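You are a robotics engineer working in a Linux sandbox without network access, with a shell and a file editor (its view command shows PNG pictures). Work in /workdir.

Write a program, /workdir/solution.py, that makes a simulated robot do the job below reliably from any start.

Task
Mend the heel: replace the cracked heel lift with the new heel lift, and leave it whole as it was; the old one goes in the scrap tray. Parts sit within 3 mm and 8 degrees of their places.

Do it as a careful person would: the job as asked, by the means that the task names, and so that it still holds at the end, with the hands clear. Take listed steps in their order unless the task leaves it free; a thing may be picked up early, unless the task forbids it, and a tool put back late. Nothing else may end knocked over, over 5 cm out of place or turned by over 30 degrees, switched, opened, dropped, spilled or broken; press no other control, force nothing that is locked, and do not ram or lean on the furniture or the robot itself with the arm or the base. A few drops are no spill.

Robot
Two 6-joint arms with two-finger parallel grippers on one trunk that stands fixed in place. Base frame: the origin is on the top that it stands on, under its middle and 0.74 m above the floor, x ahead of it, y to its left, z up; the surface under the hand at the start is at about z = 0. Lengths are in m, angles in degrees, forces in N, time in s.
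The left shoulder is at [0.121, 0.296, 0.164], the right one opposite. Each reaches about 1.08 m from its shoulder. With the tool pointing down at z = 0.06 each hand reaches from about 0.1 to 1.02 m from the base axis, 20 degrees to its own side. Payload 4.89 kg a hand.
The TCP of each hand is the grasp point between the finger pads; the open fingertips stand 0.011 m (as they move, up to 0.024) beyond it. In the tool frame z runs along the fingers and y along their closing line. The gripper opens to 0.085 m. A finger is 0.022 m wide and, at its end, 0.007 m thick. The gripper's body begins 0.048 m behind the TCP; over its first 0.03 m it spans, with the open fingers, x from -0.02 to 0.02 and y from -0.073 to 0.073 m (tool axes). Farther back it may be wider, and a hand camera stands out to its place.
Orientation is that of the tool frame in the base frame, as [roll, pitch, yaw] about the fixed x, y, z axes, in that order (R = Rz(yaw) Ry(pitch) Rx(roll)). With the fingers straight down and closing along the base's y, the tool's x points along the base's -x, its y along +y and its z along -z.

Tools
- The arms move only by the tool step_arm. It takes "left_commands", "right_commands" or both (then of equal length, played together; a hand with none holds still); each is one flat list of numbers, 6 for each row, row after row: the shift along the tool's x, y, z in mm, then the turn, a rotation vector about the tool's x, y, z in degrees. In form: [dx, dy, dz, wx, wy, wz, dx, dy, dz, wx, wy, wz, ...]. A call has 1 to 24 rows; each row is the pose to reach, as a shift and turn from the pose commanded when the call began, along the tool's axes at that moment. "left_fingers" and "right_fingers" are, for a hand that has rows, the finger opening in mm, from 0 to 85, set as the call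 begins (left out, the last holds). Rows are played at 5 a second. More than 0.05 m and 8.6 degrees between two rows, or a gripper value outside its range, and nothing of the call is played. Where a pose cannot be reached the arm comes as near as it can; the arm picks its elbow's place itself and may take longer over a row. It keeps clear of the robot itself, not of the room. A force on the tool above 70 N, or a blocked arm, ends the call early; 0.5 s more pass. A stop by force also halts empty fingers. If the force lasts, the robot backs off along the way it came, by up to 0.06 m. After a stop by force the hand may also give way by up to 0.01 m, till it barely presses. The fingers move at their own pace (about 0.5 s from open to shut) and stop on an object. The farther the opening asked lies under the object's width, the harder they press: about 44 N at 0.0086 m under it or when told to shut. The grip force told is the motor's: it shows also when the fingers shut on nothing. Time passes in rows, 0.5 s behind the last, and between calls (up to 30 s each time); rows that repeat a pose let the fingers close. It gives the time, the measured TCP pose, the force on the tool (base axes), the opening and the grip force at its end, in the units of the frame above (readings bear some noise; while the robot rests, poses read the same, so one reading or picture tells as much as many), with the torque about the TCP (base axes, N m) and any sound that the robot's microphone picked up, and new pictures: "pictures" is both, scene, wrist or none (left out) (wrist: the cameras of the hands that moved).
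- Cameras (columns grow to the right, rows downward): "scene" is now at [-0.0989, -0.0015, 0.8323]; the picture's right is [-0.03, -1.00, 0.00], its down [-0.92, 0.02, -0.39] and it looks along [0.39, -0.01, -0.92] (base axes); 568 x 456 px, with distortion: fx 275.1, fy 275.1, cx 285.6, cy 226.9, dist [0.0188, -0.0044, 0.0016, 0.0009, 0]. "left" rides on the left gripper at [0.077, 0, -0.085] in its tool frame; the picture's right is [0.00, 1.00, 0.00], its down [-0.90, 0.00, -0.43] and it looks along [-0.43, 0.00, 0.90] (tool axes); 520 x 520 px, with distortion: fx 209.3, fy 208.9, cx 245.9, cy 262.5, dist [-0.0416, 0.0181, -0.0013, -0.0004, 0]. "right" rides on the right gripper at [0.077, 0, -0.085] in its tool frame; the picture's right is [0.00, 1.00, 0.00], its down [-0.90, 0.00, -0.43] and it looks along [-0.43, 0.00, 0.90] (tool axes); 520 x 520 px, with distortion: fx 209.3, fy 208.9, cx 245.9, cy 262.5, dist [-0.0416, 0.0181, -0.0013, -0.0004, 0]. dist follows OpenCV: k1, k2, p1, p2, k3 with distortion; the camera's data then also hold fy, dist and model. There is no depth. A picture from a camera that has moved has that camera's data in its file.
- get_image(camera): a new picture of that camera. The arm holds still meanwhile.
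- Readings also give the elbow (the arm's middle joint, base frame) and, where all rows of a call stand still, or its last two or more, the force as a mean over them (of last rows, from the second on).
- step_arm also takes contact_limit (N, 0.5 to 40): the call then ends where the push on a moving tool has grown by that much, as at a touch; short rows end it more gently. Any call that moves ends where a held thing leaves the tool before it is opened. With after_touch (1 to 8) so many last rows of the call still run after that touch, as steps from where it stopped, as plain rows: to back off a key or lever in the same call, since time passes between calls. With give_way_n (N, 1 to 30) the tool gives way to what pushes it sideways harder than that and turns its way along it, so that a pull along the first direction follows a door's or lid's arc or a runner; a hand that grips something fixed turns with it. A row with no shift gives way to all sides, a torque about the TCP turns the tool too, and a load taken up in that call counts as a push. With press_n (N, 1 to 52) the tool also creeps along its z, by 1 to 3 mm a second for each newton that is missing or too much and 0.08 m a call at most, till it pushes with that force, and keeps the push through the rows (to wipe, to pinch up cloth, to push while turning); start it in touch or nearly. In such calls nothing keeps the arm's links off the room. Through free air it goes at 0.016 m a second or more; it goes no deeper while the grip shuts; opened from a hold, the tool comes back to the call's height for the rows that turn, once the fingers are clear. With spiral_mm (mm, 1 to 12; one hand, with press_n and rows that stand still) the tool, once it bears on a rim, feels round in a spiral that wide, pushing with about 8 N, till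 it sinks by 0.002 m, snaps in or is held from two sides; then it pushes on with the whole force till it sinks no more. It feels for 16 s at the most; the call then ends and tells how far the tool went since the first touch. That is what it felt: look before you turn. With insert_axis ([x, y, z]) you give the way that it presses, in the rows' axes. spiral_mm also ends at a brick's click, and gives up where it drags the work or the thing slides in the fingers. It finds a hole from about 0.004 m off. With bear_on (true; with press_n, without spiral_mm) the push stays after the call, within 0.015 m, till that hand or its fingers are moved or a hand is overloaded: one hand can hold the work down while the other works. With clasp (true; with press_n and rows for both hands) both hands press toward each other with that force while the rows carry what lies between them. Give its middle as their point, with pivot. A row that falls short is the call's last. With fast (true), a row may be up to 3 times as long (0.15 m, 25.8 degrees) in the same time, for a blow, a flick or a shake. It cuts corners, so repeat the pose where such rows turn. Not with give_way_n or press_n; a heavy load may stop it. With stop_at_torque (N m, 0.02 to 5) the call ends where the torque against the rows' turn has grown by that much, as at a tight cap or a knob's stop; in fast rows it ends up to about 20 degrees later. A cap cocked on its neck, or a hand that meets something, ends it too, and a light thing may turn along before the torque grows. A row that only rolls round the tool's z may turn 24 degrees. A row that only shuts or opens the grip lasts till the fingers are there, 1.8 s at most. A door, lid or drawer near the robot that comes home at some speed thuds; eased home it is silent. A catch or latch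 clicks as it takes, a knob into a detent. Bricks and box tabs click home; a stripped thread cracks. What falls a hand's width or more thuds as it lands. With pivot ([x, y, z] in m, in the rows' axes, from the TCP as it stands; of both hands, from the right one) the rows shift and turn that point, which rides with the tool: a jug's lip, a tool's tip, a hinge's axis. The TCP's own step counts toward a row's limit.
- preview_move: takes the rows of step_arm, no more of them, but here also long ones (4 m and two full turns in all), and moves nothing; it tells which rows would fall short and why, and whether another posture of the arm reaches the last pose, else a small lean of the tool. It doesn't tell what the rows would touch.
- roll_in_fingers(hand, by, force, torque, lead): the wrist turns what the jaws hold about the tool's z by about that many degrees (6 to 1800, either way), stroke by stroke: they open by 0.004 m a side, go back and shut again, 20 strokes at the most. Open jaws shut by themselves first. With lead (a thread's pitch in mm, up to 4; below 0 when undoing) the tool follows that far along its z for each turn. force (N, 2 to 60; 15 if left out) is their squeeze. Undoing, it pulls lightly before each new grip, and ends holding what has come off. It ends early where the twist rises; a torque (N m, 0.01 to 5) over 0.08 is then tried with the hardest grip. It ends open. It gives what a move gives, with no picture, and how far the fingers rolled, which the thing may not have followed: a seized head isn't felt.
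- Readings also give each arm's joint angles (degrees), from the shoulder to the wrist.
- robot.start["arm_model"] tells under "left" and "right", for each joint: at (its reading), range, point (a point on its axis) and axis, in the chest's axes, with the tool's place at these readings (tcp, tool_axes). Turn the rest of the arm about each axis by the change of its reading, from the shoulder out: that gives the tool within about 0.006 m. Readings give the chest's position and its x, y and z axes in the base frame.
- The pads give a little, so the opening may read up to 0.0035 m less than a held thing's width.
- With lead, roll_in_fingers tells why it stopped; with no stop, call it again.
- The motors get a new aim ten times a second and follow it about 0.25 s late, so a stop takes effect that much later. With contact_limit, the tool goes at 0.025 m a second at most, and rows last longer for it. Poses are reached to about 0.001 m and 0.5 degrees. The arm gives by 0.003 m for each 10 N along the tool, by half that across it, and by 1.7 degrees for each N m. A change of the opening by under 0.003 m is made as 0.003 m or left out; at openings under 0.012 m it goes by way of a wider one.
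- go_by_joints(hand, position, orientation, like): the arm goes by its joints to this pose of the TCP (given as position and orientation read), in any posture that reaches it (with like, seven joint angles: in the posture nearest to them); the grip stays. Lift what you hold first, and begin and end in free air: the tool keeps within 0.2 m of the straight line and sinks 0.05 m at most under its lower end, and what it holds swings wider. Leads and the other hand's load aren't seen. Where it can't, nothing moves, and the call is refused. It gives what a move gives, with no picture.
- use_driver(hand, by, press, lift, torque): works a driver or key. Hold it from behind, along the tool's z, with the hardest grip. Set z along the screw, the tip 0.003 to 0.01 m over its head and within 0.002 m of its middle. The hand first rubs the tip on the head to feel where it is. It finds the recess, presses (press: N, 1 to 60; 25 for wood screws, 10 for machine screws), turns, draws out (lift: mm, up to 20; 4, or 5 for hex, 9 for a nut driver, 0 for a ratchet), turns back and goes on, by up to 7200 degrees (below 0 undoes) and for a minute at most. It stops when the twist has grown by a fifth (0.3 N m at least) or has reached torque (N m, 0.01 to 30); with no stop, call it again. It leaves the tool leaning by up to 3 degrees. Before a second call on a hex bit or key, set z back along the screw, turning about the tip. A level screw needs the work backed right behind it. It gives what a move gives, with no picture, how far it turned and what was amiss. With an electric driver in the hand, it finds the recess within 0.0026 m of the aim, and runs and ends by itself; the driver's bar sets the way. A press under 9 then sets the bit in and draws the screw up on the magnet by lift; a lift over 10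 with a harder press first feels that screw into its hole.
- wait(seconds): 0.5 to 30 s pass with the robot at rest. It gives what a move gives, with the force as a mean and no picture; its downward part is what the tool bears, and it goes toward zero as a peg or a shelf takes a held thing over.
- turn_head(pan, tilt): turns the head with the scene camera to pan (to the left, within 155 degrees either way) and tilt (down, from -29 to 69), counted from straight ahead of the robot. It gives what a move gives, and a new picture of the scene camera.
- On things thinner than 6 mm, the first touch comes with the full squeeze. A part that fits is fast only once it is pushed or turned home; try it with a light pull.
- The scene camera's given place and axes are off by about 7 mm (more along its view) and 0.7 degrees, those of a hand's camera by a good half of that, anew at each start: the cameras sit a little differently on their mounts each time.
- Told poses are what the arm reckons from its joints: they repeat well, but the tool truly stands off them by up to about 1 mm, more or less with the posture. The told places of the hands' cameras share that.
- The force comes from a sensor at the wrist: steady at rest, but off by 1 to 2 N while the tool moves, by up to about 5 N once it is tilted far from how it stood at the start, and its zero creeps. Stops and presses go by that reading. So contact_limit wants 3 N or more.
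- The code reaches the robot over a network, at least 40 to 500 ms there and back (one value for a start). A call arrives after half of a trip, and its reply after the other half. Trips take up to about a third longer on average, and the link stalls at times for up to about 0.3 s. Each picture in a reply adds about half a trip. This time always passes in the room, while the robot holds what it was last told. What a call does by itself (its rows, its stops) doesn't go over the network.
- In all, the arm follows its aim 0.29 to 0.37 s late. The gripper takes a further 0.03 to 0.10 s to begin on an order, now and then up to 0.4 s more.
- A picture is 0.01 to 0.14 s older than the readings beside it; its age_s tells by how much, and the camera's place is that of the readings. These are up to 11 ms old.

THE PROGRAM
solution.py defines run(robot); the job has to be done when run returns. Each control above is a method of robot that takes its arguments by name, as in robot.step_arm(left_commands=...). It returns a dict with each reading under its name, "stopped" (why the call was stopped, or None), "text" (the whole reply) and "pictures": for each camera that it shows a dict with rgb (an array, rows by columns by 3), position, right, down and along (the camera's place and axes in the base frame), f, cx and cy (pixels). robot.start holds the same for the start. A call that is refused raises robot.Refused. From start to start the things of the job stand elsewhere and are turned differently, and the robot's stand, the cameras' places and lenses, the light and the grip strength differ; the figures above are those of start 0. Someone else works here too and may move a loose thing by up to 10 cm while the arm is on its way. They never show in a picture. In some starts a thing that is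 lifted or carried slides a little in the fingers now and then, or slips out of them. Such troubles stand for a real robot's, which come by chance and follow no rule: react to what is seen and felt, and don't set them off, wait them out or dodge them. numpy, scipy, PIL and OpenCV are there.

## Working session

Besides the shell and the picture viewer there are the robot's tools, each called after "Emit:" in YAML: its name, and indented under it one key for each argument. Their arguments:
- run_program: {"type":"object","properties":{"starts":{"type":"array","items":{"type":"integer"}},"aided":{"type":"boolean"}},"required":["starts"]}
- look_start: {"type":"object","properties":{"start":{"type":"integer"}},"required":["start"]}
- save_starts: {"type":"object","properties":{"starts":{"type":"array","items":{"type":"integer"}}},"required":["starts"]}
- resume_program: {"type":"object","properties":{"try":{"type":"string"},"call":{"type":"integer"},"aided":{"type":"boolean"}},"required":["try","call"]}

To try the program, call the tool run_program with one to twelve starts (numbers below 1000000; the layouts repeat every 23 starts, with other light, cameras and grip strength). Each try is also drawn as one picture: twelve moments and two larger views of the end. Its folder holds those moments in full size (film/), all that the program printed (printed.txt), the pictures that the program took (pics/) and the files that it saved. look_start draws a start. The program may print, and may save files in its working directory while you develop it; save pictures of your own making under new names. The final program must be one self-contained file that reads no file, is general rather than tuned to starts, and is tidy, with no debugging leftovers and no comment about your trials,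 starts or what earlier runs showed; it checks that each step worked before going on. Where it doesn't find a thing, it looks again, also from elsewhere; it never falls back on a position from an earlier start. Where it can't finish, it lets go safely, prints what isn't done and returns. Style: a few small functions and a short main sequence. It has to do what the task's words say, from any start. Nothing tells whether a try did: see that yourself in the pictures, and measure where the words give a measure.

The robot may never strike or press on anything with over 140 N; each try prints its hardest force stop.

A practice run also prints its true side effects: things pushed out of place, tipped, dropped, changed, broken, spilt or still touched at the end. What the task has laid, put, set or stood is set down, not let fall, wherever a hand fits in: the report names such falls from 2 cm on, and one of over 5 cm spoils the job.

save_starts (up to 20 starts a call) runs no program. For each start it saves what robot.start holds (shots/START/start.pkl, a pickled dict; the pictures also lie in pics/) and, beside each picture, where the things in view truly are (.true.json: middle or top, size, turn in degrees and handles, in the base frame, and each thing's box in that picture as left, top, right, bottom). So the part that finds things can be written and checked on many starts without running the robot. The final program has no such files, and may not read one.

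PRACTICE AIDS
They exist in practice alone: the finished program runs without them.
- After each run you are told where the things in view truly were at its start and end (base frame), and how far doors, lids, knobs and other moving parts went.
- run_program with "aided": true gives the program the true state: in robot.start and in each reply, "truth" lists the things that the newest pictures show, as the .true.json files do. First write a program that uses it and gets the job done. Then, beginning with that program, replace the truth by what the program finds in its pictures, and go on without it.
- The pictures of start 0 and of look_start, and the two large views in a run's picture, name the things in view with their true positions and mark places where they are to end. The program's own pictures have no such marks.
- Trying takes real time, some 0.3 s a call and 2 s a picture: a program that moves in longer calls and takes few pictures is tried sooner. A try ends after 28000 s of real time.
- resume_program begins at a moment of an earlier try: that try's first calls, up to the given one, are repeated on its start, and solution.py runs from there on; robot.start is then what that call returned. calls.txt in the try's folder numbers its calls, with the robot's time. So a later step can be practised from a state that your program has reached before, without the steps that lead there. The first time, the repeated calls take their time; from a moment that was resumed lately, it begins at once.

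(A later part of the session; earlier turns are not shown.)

```bash
cd /workdir; ls; wc -l src/*; cat src/a_head.py src/b_see.py
```

```text
build.sh
carve.py
fit0.py
geo.py
lib0.py
m0.png
mont.py
pics
runs
shots
show.py
sol.py
solution.py
src
start0
t_room.py
t_see.py
   76 src/a_head.py
  186 src/b_see.py
  174 src/c_room.py
  193 src/d_arm.py
  134 src/e_find.py
  280 src/f_job.py
   48 src/z_dev.py
 1091 total
"""Replace the cracked lift in the heel of a shoe that stands sole up on a last.

The heel is a stack of D-shaped plates on two pins. The plates above the cracked lift are set
aside on the mat, the cracked lift goes into the scrap tray, the stack is built up again on the
new lift, and the rubber tip is pressed home.

Lengths are in m and angles in degrees, in the base frame.
A place is [x, y, z, yaw, pitch, roll]; a plate's is the middle of its top, x toward its flat edge.
A pose of a tool is [x, y, z, yaw, lean]; the lean is a turn about the fingers' closing line.
"""
from collections import namedtuple
from functools import partial
from itertools import product

import cv2
import numpy as np
from scipy import ndimage
from scipy.optimize import least_squares
from scipy.sparse.csgraph import dijkstra
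from scipy.spatial.distance import cdist
from scipy.spatial.transform import Rotation

TIP, NARROW, MEDIUM = "rubber heel tip", "narrow heel lift", "medium heel lift"
CRACKED, NEW = "cracked heel lift", "new heel lift"
SHOE, TRAY, LEAFLET, MAT = "shoe", "scrap tray", "leaflet", "mat"

WIDTH = {TIP: 0.046, NARROW: 0.049, MEDIUM: 0.052, CRACKED: 0.055, NEW: 0.055}
THICKNESS = 0.010
HEEL_HEIGHT = 0.175
PIN_LENGTH = 0.036
TRAY_HALF, TRAY_FLOOR, TRAY_RIM = (0.065, 0.055), 0.003, 0.025
LEAFLET_HALF, LEAFLET_HEIGHT = (0.21, 0.067), 0.265

# Bounds of log(red / green), log(blue / green) and log(green), counted from those of the mat.
COLOUR = {
    MAT: ((-0.40, -0.25, -1.6), (0.18, 0.12, 0.8)),
    TRAY: ((0.42, -4.00, -1.2), (1.10, -0.56, 1.0)),
    SHOE: ((0.45, -0.60, -0.4), (0.80, -0.24, 0.8)),
    NEW: ((0.48, -0.72, -0.7), (0.85, -0.28, 0.9)),
    NARROW: ((0.33, -0.38, -0.3), (0.55, -0.11, 1.2)),
    MEDIUM: ((0.60, -0.70, -1.8), (1.40, -0.14, -0.2)),
    CRACKED: ((0.27, -0.28, -1.2), (0.60, 0.06, 0.2)),
    TIP: ((0.24, -0.22, -2.6), (0.60, 0.14, -0.3)),
}
UP = np.array([0.0, 0.0, 1.0])


class Setback(Exception):
    """A step did not work and may be tried again."""


def wrap(angle):
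    return (angle + 180.0) % 360.0 - 180.0


def place_at(x, y, z, yaw):
    return np.array([x, y, z, yaw, 0.0, 0.0])


def axes_of(place):
    return Rotation.from_euler("ZYX", place[3:], degrees=True).as_matrix()


def to_base(place, points):
    return np.asarray(points) @ axes_of(place).T + place[:3]


def shifted(place, by):
    """A place or pose, moved along the base's axes."""
    return np.r_[place[:3] + by, place[3:]]


def apart(a, b):
    return float(np.linalg.norm(a[:2] - b[:2]))


# ---------------------------------------------------------------- seeing

class View:
    """A picture with its camera; mount is the camera's shift and turn in its own axes."""

    def __init__(self, picture, mount=np.zeros(6)):
        self.picture = picture
        self.rgb = cv2.GaussianBlur(np.asarray(picture["rgb"], np.float32), (0, 0), 0.7)
        red, green, blue = cv2.split(np.log(cv2.GaussianBlur(self.rgb, (0, 0), 0.7) + 3))
        tone = np.dstack([red - green, blue - green, green])
        teal = (tone[..., 0] < -0.1) & (tone[..., 0] + tone[..., 1] < -0.22) & (tone[..., 1] < 0.07)
        self.tone = tone - np.median(tone[teal] if teal.any() else tone.reshape(-1, 3), axis=0)
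        self.remount(mount)

    def remount(self, mount):
        told = np.column_stack([self.picture[axis] for axis in ("right", "down", "along")])
        self.position = self.picture["position"] + told @ mount[:3]
        self.axes = told @ Rotation.from_rotvec(mount[3:], degrees=True).as_matrix()

    def project(self, points):
        local = (points - self.position) @ self.axes
        depth = np.maximum(local[..., 2], 1e-3)
        x, y = np.clip(local[..., 0] / depth, -2, 2), np.clip(local[..., 1] / depth, -2, 2)
        lens = self.picture
        k1, k2, p1, p2, k3 = lens.get("dist", np.zeros(5))
        r2 = np.minimum(x * x + y * y, 3.5)
        radial = 1 + r2 * (k1 + r2 * (k2 + r2 * k3))
        u = x * radial + 2 * p1 * x * y + p2 * (r2 + 2 * x * x)
        v = y * radial + 2 * p2 * x * y + p1 * (r2 + 2 * y * y)
        return np.stack([u * lens["f"] + lens["cx"], v * lens.get("fy", lens["f"]) + lens["cy"]], -1)

    def shows(self, names, grid):
        """For each name, how far its colour is seen at the points of a grid (0 to 1)."""
        pixels = self.project(grid).astype(np.float32)
        masks = [cv2.inRange(self.tone, *COLOUR[name]).astype(np.float32) / 255 for name in names]
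        return [cv2.remap(mask, pixels, None, cv2.INTER_LINEAR) for mask in masks]


def level_grid(middle, half, z, cell):
    x, y = (m + cell * np.arange(-round(h / cell), round(h / cell) + 1) for m, h in zip(middle, half))
    return np.stack(np.broadcast_arrays(x[:, None], y[None, :], z), -1)


def table_grid(z, cell=0.004):
    return level_grid((0.35, 0.1), (0.45, 0.8), z, cell)


def plate_outline(width, x, y):
    """Signed distance from a plate's outline."""
    return np.where(x < 0, np.hypot(x, y), np.maximum(x, abs(y))) - width / 2


def box_outline(half, x, y):
    return np.maximum(abs(x) - half[0], abs(y) - half[1])


def forepart_outline(x, y):
    return (np.hypot((x - 0.148) / 0.072, y / 0.045) - 1) * 0.05


def stencil(outline, extent, yaw, cell):
    """Weights that add up to 1/2 inside an outline and to -1/2 in a band around it."""
    local = level_grid((0, 0), (extent, extent), 0.0, cell) @ axes_of(place_at(0, 0, 0, yaw))
    distance = outline(local[..., 0], local[..., 1])
    inside = np.clip(-distance / 0.004, 0, 1) * (distance > -0.03)
    around = np.clip(distance / 0.004, 0, 1) * (distance < 0.011)
    return (inside / inside.sum() - around / around.sum()).astype(np.float32) / 2


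def best_match(grid, layers, extent, yaws):
    """Score and place at which outlines best fit their evidence; layers pairs the two."""
    cell = grid[1, 0, 0] - grid[0, 0, 0]
    best = (-np.inf, None)
    for yaw in yaws:
        score = np.mean([cv2.filter2D(evidence, -1, stencil(outline, extent, yaw, cell),
                                      borderType=cv2.BORDER_REPLICATE)
                         for evidence, outline in layers], axis=0)
        peak = np.unravel_index(score.argmax(), score.shape)
        if score[peak] > best[0]:
            best = (float(score[peak]), place_at(*grid[peak], yaw))
    return best


def evidence_of(view, name, grid):
    """1 where a thing's colour is seen, -1 on bare ground, near 0 where it may be hidden."""
    own, mat, tray = view.shows((name, MAT, TRAY), grid)
    return own - (1 - own) * (0.2 + 0.8 * np.maximum(mat, tray))


def match_shoe(view):
    grid = table_grid(HEEL_HEIGHT - 0.005)
    tip = 2 * view.shows([TIP], grid)[0] - 1
    layers = [(tip, partial(plate_outline, WIDTH[TIP])), (evidence_of(view, SHOE, grid), forepart_outline)]
    return best_match(grid, layers, 0.24, range(-180, 180, 5))


def match_tray(view):
    grid = table_grid(0.7 * TRAY_RIM)
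    layers = [(evidence_of(view, TRAY, grid), partial(box_outline, TRAY_HALF))]
    return best_match(grid, layers, 0.105, range(-90, 90, 5))


def match_leaflet(bare):
    """The leaflet faces the robot and hides a long box of the mat from all sides."""
    layers = [(1 - 2 * bare, partial(box_outline, LEAFLET_HALF))]
    return best_match(table_grid(0.0), layers, 0.24, range(-150, -29, 2))


def match_plate(view, name, grid, yaws=range(-180, 180, 10), taken=()):
    """Best match for a plate on a grid, leaving out the places that other plates have taken."""
    evidence = evidence_of(view, name, grid)
    for other in taken:
        evidence[np.linalg.norm(grid - other[:3], axis=-1) < 0.022] = -1
    return best_match(grid, [(evidence, partial(plate_outline, WIDTH[name]))], 0.055, yaws)


def plate_rim(width):
    """Points along the top edge of a plate, and their outward directions."""
    arc = np.radians(np.linspace(90, 270, 31))
    round_end = np.column_stack([np.cos(arc), np.sin(arc)])
    sides = [(along, side) for side in (1, -1) for along in np.linspace(0.08, 0.9, 10)]
    flat_end = [(1, across) for across in np.linspace(-0.88, 0.88, 18)]
    points = np.vstack([round_end, sides, flat_end]) * width / 2
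    outward = np.vstack([round_end, [(0, side) for _, side in sides], [(1, 0)] * len(flat_end)])
    return np.pad(points, ((0, 0), (0, 1))), np.pad(outward, ((0, 0), (0, 1)))


Edges = namedtuple("Edges", "points pixels normals found")


def find_edges(view, name, place, reach):
    """The sharpest change of colour within reach pixels of each point of a plate's silhouette."""
    points, outward = plate_rim(WIDTH[name])
    wall_seen = np.sum((view.position - to_base(place, points)) * (outward @ axes_of(place).T), 1) > 0
    points = points - np.outer(wall_seen, THICKNESS * UP)
    pixels = view.project(to_base(place, points))
    along = view.project(to_base(place, points + 1e-4 * np.cross(UP, outward))) - pixels
    normals = along[:, ::-1] * (-1, 1) / (np.linalg.norm(along, axis=1, keepdims=True) + 1e-12)
    steps = np.arange(-reach - 2, reach + 2.01, 0.125)
    lines = (pixels[:, None] + steps[:, None] * normals[:, None]).astype(np.float32)
    profiles = cv2.remap(view.rgb, lines, None, cv2.INTER_CUBIC, borderMode=cv2.BORDER_REPLICATE)
    slope = ndimage.gaussian_filter1d(profiles, 4, axis=1, order=1)[:, 16:-16]
    sharpness = np.linalg.norm(slope - 0.6 * slope.mean(axis=2, keepdims=True), axis=2)
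    peak = sharpness.argmax(axis=1)
    found = (peak > 0) & (peak < sharpness.shape[1] - 1) & (sharpness.max(axis=1) > 0.2)
    return Edges(points, pixels + steps[16 + peak, None] * normals, normals, found)


def edge_errors(view, place, edges):
    offsets = view.project(to_base(place, edges.points)) - edges.pixels
    return np.sum(offsets * edges.normals, axis=1) * edges.found


def fit_plate(view, name, guess, freedom):
    """Fit a plate's place to its edges; also gives the share of its silhouette that agrees.

    freedom tells how far the plate may be off the guess along its own axes and in its angles.
    """
    def moved(change):
        return np.r_[to_base(guess, change[:3] * freedom[:3]), guess[3:] + change[3:] * freedom[3:]]

    change = np.zeros(6)
    for reach in (5, 4, 3, 2):
        edges = find_edges(view, name, moved(change), reach)
        change = least_squares(lambda c: np.r_[edge_errors(view, moved(c), edges), 0.5 * c],
                               change, loss="cauchy", f_scale=reach / 4).x
    agrees = edges.found & (abs(edge_errors(view, moved(change), edges)) < 0.8)
    return float(agrees.mean()), moved(change)


def calibrate(sightings, guess, height):
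    """The camera's mount and the tip's place, from its edges in several views and its height."""
    spread = np.array([0.005, 0.005, 0.01, 0.5, 0.5, 0.5])

    def errors(unknown):
        place = place_at(unknown[6], unknown[7], height, unknown[8])
        for view, _ in sightings:
            view.remount(unknown[:6])
        return np.concatenate([edge_errors(view, place, edges) for view, edges in sightings]
                              + [0.5 * unknown[:6] / spread])

    fit = least_squares(errors, np.r_[np.zeros(6), guess[[0, 1, 3]]], loss="soft_l1", f_scale=0.4,
                        x_scale=np.r_[spread, 0.005, 0.005, 1.0])
    return fit.x[:6], place_at(fit.x[6], fit.x[7], height, fit.x[8]), float(np.mean(abs(fit.fun)))
```

```bash
cd /workdir; cat src/c_room.py src/d_arm.py
```

```text
# ---------------------------------------------------------------- keeping clear

UPPER_ARM, FOREARM, SIDE_OFFSET, WRIST_LINK, HAND_LENGTH = 0.425, 0.392, 0.134, 0.100, 0.242
Box = namedtuple("Box", "middle axes half rounding")


def box_on(place, middle, half, rounding=0.0, pitch=0.0, roll=0.0):
    return Box(to_base(place, middle), axes_of(np.r_[place[:4], pitch, roll]), np.array(half), rounding)


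def on_mat(place):
    return place_at(place[0], place[1], 0.0, place[3])


def fixed_boxes():
    """The robot's head post, and the nearest that a wall can stand to the right and ahead."""
    origin = place_at(0, 0, 0, 0)
    return [box_on(origin, (0, 0, -0.02), (0, 0, 0.045), 0.062),
            box_on(origin, (-0.03, 0, 0.112), (0.097, 0.025, 0.014), 0.012),
            box_on(origin, (-0.06, 0, 0.45), (0, 0, 0.36), 0.042, pitch=-9),
            box_on(origin, (-0.12, 0, 0.83), (0, 0, 0), 0.11),
            box_on(origin, (0, -1.51, 0), (2, 1, 2)), box_on(origin, (1.72, 0, 0), (1, 2, 2))]


def shoe_boxes(heel):
    foot = on_mat(heel)
    return [box_on(foot, (0.022, 0, 0.004), (0.04, 0.04, 0.002), 0.006),
            box_on(foot, (0.022, 0, 0.04), (0, 0, 0.04), 0.022),
            box_on(foot, (0.008, 0, 0.105), (0.028, 0.013, 0.008), 0.02),
            box_on(foot, (0, 0, 0.15), (0.022, 0.022, 0.021), 0.005),
            box_on(foot, (0.08, 0, 0.123), (0.04, 0.023, 0.012), 0.012, pitch=-24),
            box_on(foot, (0.145, 0, 0.147), (0.025, 0.033, 0.009), 0.012),
            box_on(foot, (0.18, 0, 0.153), (0.01, 0.021, 0.004), 0.012),
            box_on(foot, (0.2, 0, 0.157), (0.01, 0.006, 0), 0.012)]


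def tray_boxes(tray):
    (a, b), h = TRAY_HALF, TRAY_RIM / 2
    walls = [((s * a, 0, h), (0.002, b, h)) for s in (1, -1)] + [((0, s * b, h), (a, 0.002, h)) for s in (1, -1)]
    return [box_on(on_mat(tray), middle, half) for middle, half in walls]


def leaflet_boxes(leaflet):
    (a, b), h = LEAFLET_HALF, LEAFLET_HEIGHT / 2
    slope = np.degrees(np.arctan2(h, b))
    return [box_on(on_mat(leaflet), (0, 0, h), (a, np.hypot(b, h), 0), 0.012, roll=slope),
            box_on(on_mat(leaflet), (0, 0.03, 0), (a, b + 0.03, 0), 0.012)]


def tool_axes(poses):
    poses = np.asarray(poses, float)
    angles = np.stack([poses[..., 3], 180 + poses[..., 4]], -1)
    return Rotation.from_euler("ZY", angles, degrees=True).as_matrix()


def finger_reach(opening):
    """How far the fingertips stand beyond the TCP; they swing forward as they close."""
    return np.sqrt(0.0572 ** 2 - (opening / 2 - 0.0055) ** 2) - 0.0327


def hand_balls(opening):
    """Rows of x, y, z (tool frame) and radius that cover the hand."""
    gap, tip = opening / 2, finger_reach(opening)
    finger = [(x, gap + 0.0035, tip - 0.004, 0.005) for x in (-0.007, 0.007)]
    finger += [(0, gap + 0.004, tip - back, 0.013) for back in (0.018, 0.034)]
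    finger += [(0, gap + 0.016, tip - 0.054, 0.02), (0, gap, tip - 0.06, 0.022), (0, 0.054, -0.07, 0.021)]
    balls = [(x, side * y, z, radius) for x, y, z, radius in finger for side in (1, -1)]
    balls += [(0, 0, z, 0.04) for z in (-0.08, -0.105, -0.13, -0.155, -0.18)]
    balls += [(0.083, 0, -0.097, 0.025), (0.055, 0, -0.11, 0.016), (-0.037, 0, -0.1, 0.03)]
    return np.array(balls)


def arm_balls(arm, poses):
    """Balls that cover the arm's lower and upper links at each pose, and whether it gets there."""
    axes = tool_axes(poses)
    wrist = poses[:, :3] - HAND_LENGTH * axes[:, :, 2]
    radius, bearing = arm.bearing(wrist)
    ahead = np.column_stack([np.cos(bearing), np.sin(bearing), 0 * bearing])
    aside = arm.sense * np.cross(ahead, UP)
    link = arm.sense * np.cross(aside, axes[:, :, 2])
    link /= np.linalg.norm(link, axis=1, keepdims=True)
    cuff = wrist - WRIST_LINK * link - SIDE_OFFSET * aside
    out, high = np.sum((cuff - arm.base) * ahead, axis=1), cuff[:, 2] - arm.base[2]
    span = np.hypot(out, high)
    rise = np.arctan2(high, out) + np.arccos(np.clip(
        (UPPER_ARM ** 2 + span ** 2 - FOREARM ** 2) / (2 * UPPER_ARM * span), -1, 1))
    elbow = arm.base + UPPER_ARM * (np.cos(rise)[:, None] * ahead + np.sin(rise)[:, None] * UP)
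    unwound = np.sum(axes[:, :, 0] * link, axis=1) < np.cos(np.radians(10))
    reachable = unwound & (radius > 0.2) & (span > 0.15) & (span < 0.805) & (rise < 2.7)

    def rod(start, end, count, thickness):
        return [np.column_stack([start + t * (end - start), np.full(len(poses), thickness)])
                for t in np.linspace(0, 1, count)]

    base = arm.base + 0 * aside
    lower = (rod(base - 0.14 * UP, base, 3, 0.085) + rod(base, base + 0.15 * aside, 4, 0.08)
             + rod(base + 0.138 * aside, elbow + 0.138 * aside, 9, 0.066))
    upper = (rod(elbow + 0.02 * aside, elbow + 0.15 * aside, 4, 0.064) + rod(elbow, cuff, 10, 0.048)
             + rod(cuff - 0.015 * aside, cuff + SIDE_OFFSET * aside, 5, 0.05)
             + rod(wrist - 0.12 * link, wrist, 4, 0.05) + rod(wrist - 0.02 * axes[:, :, 2], wrist, 1, 0.05))
    return np.stack(lower, 1), np.stack(upper, 1), reachable


def body_balls(arm, poses, hand):
    lower, upper, reachable = arm_balls(arm, poses)
    middles = poses[:, None, :3] + np.einsum("nij,mj->nmi", tool_axes(poses), hand[:, :3])
    placed = np.dstack([middles, np.broadcast_to(hand[:, 3], middles.shape[:2])])
    return lower, upper, placed, reachable


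def gap_between(balls, others):
    distance = np.linalg.norm(balls[:, :, None, :3] - others[:, None, :, :3], axis=-1)
    return (distance - balls[:, :, None, 3] - others[:, None, :, 3]).min(axis=(1, 2))


def gap_to_box(balls, box):
    beyond = abs((balls[..., :3] - box.middle) @ box.axes) - box.half
    return (np.linalg.norm(np.maximum(beyond, 0), axis=-1) - box.rounding - balls[..., 3]).min(axis=1)


def clearance(arm, boxes, other_arm, hand, poses):
    """The least gap that the arm leaves at each pose; below 0 also where it cannot get there."""
    lower, upper, placed, reachable = body_balls(arm, np.atleast_2d(poses), hand)
    moving = np.concatenate([upper, placed], axis=1)
    to_other = cdist(moving[..., :3].reshape(-1, 3), other_arm[:, :3]) - other_arm[:, 3]
    bulky = moving[:, moving[0, :, 3] > 0.015]
    gaps = [gap_to_box(moving, box) for box in boxes]
    gaps += [gap_between(placed, lower), (bulky[..., 2] - bulky[..., 3]).min(axis=1),
             (to_other.min(axis=1).reshape(moving.shape[:2]) - moving[..., 3]).min(axis=1)]
    return np.where(reachable, np.min(gaps, axis=0), -1.0)


TRAVEL = np.array([1, 1, 1, 0.002, 0.004])  # how far the hand sweeps for each unit of a pose


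def ways_out(pose):
    backed = [shifted(pose, -back * tool_axes(pose)[:, 2]) for back in ((0, 0.06, 0.12) if abs(pose[4]) > 8 else (0,))]
    return backed[1:] + [np.r_[p[:2], z, p[3:]] for p in backed for z in (0.09, 0.24, 0.34, 0.44) if z > p[2] + 0.01]


def plan_path(gap_at, start, goal):
    """Poses that lead from start to goal in straight legs, with as much room as can be had."""
    between = [np.r_[x, y, z, (start[3:] + goal[3:]) / 2]
               for x, y, z in product((0.2, 0.33, 0.46), np.arange(-0.25, 0.7, 0.15), (0.24, 0.34, 0.44, 0.6))]
    nodes = np.array([start, goal] + ways_out(start) + ways_out(goal) + between)
    gaps = gap_at(nodes)

    def leg_is_clear(a, b, margin):
        poses = np.linspace(a, b, 2 + int(np.linalg.norm((b - a) * TRAVEL) / 0.015))
        eased = gaps[:2] - 0.002 + 0.25 * cdist(poses * TRAVEL, nodes[:2] * TRAVEL)
        return np.all(gap_at(poses) >= np.minimum(margin, eased.min(axis=1)))

    for margin in (0.025, 0.012, 0.004):
        usable = nodes[(gaps >= margin / 2) | (np.arange(len(nodes)) < 2)]
        cost = cdist(usable * TRAVEL, usable * TRAVEL) + 0.05
        checked = {}
        while len(checked) < 250:
            before = dijkstra(cost, indices=0, return_predecessors=True)[1]
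            if before[1] < 0:
                break
            route = [1]
            while route[0] != 0:
                route.insert(0, before[route[0]])
            for leg in zip(route, route[1:]):
                if leg not in checked:
                    checked[leg] = leg_is_clear(usable[leg[0]], usable[leg[1]], margin)
                if not checked[leg]:
                    cost[leg] = 0
                    break
            else:
                return list(usable[route[1:]])
    return None


# ---------------------------------------------------------------- moving

Grip = namedtuple("Grip", "arm turn lean")  # at turn 0 the hand's camera is over the flat end
Load = namedtuple("Load", "name grip")
FINGER_CLEAR = 0.002  # of the fingertips above a plate's underside
GIVE = 0.0003  # of the arm along the tool, for each newton


def grip_pose(name, place, grip):
    """The tool pose that holds a plate by its edge, a little toward its flat end."""
    pose = np.r_[to_base(place, (0.003, 0, FINGER_CLEAR - THICKNESS)), place[3] + 180 + grip.turn, grip.lean]
    lowest = (-0.011 * np.sign(grip.lean), 0, finger_reach(WIDTH[name]))
    return grip.arm.unwound(shifted(pose, -tool_axes(pose) @ lowest))


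def grip_width(name, grip):
    """The most that a plate measures between the fingers; askew, they meet one of its corners."""
    return WIDTH[name] * (1 + 0.21 * abs(np.sin(np.radians(2 * grip.turn))))


def open_width(name, grip, play):
    """The opening that leaves so much play to both sides of a plate."""
    return min(2 * grip_width(name, grip) - WIDTH[name] + 2 * play, 0.085)


def load_balls(load):
    """Balls in the tool frame that cover a held plate."""
    pose = grip_pose(load.name, place_at(0, 0, THICKNESS / 2, 0), load.grip)
    rim = plate_rim(WIDTH[load.name] - 0.007)[0][::4]
    return np.pad((rim - pose[:3]) @ tool_axes(pose), ((0, 0), (0, 1)), constant_values=0.006)


def backed_off(pose, by=0.04):
    return shifted(pose, -by * tool_axes(pose)[:, 2])


class Arm:
    def __init__(self, robot, side):
        self.robot, self.side, self.reply = robot, side, robot.start
        self.sense = 1 if side == "left" else -1
        self.base = np.add(robot.start["chest position"], robot.start["arm_model"][side]["point"][0])
        self.rest = np.array([0.105, 0.125 * self.sense, 0.71, -40 * self.sense, 0])
        self.mount = np.zeros(6)
        self.load = None

    def read(self, what):
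        return np.array(self.reply[f"{self.side}_{what}"])

    def heard(self, sound):
        return any(line.startswith("heard") and sound in line for line in self.reply["text"].splitlines())

    def bearing(self, wrist):
        """A wrist's distance from the arm's base axis, and the heading of the arm for it."""
        x, y = (wrist - self.base)[..., :2].T
        radius = np.maximum(np.hypot(x, y), SIDE_OFFSET)
        return radius, np.arctan2(y, x) + self.sense * np.arcsin(SIDE_OFFSET / radius)

    def unwound(self, pose):
        """The same pose, with its yaw within the range of the last joint."""
        heading = np.degrees(self.bearing(backed_off(pose, HAND_LENGTH)[:3])[1])
        return np.r_[pose[:3], heading + wrap(pose[3] - heading), pose[4]]

    @property
    def axes(self):
        return Rotation.from_euler("xyz", self.read("orientation"), degrees=True).as_matrix()

    @property
    def pose(self):
        axes = self.axes
        yaw, lean = np.arctan2(-axes[0, 1], axes[1, 1]), np.arctan2(axes[2, 0], -axes[2, 2])
        return self.unwound(np.r_[self.read("position"), np.degrees([yaw, lean])])

    def look(self):
        return View(self.robot.get_image(camera=self.side)["pictures"][self.side], self.mount)

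    def play(self, rows, opening=None, **options):
        """One call of step_arm; gives why it stopped early, if it did."""
        options[f"{self.side}_commands"] = np.ravel(rows).tolist()
        if opening is not None:
            options[f"{self.side}_fingers"] = float(1000 * opening)
        self.reply = self.robot.step_arm(**options)
        if self.load and self.read("opening") < WIDTH[self.load.name] - 0.006:
            raise Setback(f"the {self.load.name} has left the fingers")
        return self.reply["stopped"]

    def stay(self, rows=2, **options):
        return self.play(np.zeros((rows, 6)), **options)

    def rows_to(self, poses):
        turns = Rotation.from_matrix(self.axes.T @ tool_axes(poses)).as_rotvec(degrees=True)
        return np.column_stack([1000 * (poses[:, :3] - self.read("position")) @ self.axes, turns])

    def move(self, goal, stride=0.035, **options):
        """Go straight to a pose; gives why the arm stopped on the way, if it did."""
        for _ in range(6):
            way = goal - self.pose
            count = int(max(np.linalg.norm(way[:3]) / stride, np.linalg.norm(way[3:]) / 7)) + 1
            poses = np.linspace(self.pose, goal, count + 1)[1:25]
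            stopped = self.play(self.rows_to(poses), **options)
            if stopped or count <= 24:
                return stopped
        return "the arm does not get on"

    def reach(self, goal, **options):
        stopped = self.move(goal, **options)
        if stopped or np.linalg.norm((goal - self.pose) * TRAVEL) > 0.012:
            raise Setback(f"the {self.side} hand fell short ({stopped})")

    def feel(self, goal, force=5, stride=0.002):
        """Go slowly toward a pose until something is touched; tells whether that happened."""
        return bool(self.move(goal, stride, contact_limit=force))

    def press(self, force, rows=8, **options):
        """Push along the tool and ease off again; tells whether something snapped home."""
        idle = self.read("force")[2]
        self.stay(rows, press_n=force, **options)
        snapped = self.heard("snap")
        self.play([0, 0, -1000 * GIVE * max(self.read("force")[2] - idle, 0), 0, 0, 0])
        return snapped or self.heard("snap")


class Bench:
    """The two arms, and what is known of the things around them."""

    def __init__(self, robot):
        self.robot = robot
        self.left, self.right = Arm(robot, "left"), Arm(robot, "right")
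        self.fitting_grip = Grip(self.left, 0, 0)
        self.places = {}  # the shoe's place is that of the tip on a whole heel
        self.lost = set()  # things whose place is only where they were last known to be
        self.stack = [CRACKED, MEDIUM, NARROW, TIP]
        self.bare = np.zeros(table_grid(0.0).shape[:2], np.float32)

    @property
    def load(self):
        return self.left.load or self.right.load

    def other(self, arm):
        return self.right if arm is self.left else self.left

    def layer(self, level):
        """The place of a plate in the heel; the lowest is level 0."""
        return shifted(self.places[SHOE], (level - 3) * THICKNESS * UP)

    def boxes(self):
        shapes = {SHOE: shoe_boxes, TRAY: tray_boxes, LEAFLET: leaflet_boxes}
        boxes = fixed_boxes() + [box for name in shapes.keys() & self.places.keys()
                                 for box in shapes[name](self.places[name])]
        if not {SHOE, LEAFLET} <= self.places.keys():
            boxes.append(box_on(place_at(0, 0, 0, 0), (0, 0, 0), (2, 2, LEAFLET_HEIGHT)))
        return boxes

    def gauge(self, arm, other_pose=None):
        """A function of the hand's balls and poses that gives the arm's clearance."""
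        other = self.other(arm)
        pose = other.rest if other_pose is None else other_pose
        balls = np.concatenate(body_balls(other, pose[None], hand_balls(0.085))[:3], axis=1)[0]
        return partial(clearance, arm, self.boxes(), balls)


def follow_path(bench, arm, goal):
    hand = hand_balls(min(arm.read("opening"), 0.085))
    if arm.load:
        hand = np.vstack([hand, load_balls(arm.load)])
    path = plan_path(partial(bench.gauge(arm, bench.other(arm).pose), hand), arm.pose, goal)
    if path is None:
        raise Setback(f"the {arm.side} arm has no clear way")
    for pose in path:
        arm.reach(pose)


def rest(bench, arm):
    if np.linalg.norm((arm.pose - arm.rest) * TRAVEL) > 0.015:
        follow_path(bench, arm, arm.rest)


def travel(bench, arm, goal):
    rest(bench, bench.other(arm))
    follow_path(bench, arm, goal)


def roomiest(options, gap_of, enough, least=0.003):
    """The first option with enough room, else the one with the most; None if none has any."""
    best = None
    for option in options:
        gap = gap_of(option)
        if gap >= enough:
            return option
        if gap > least:
            best, least = option, gap
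    return best
```

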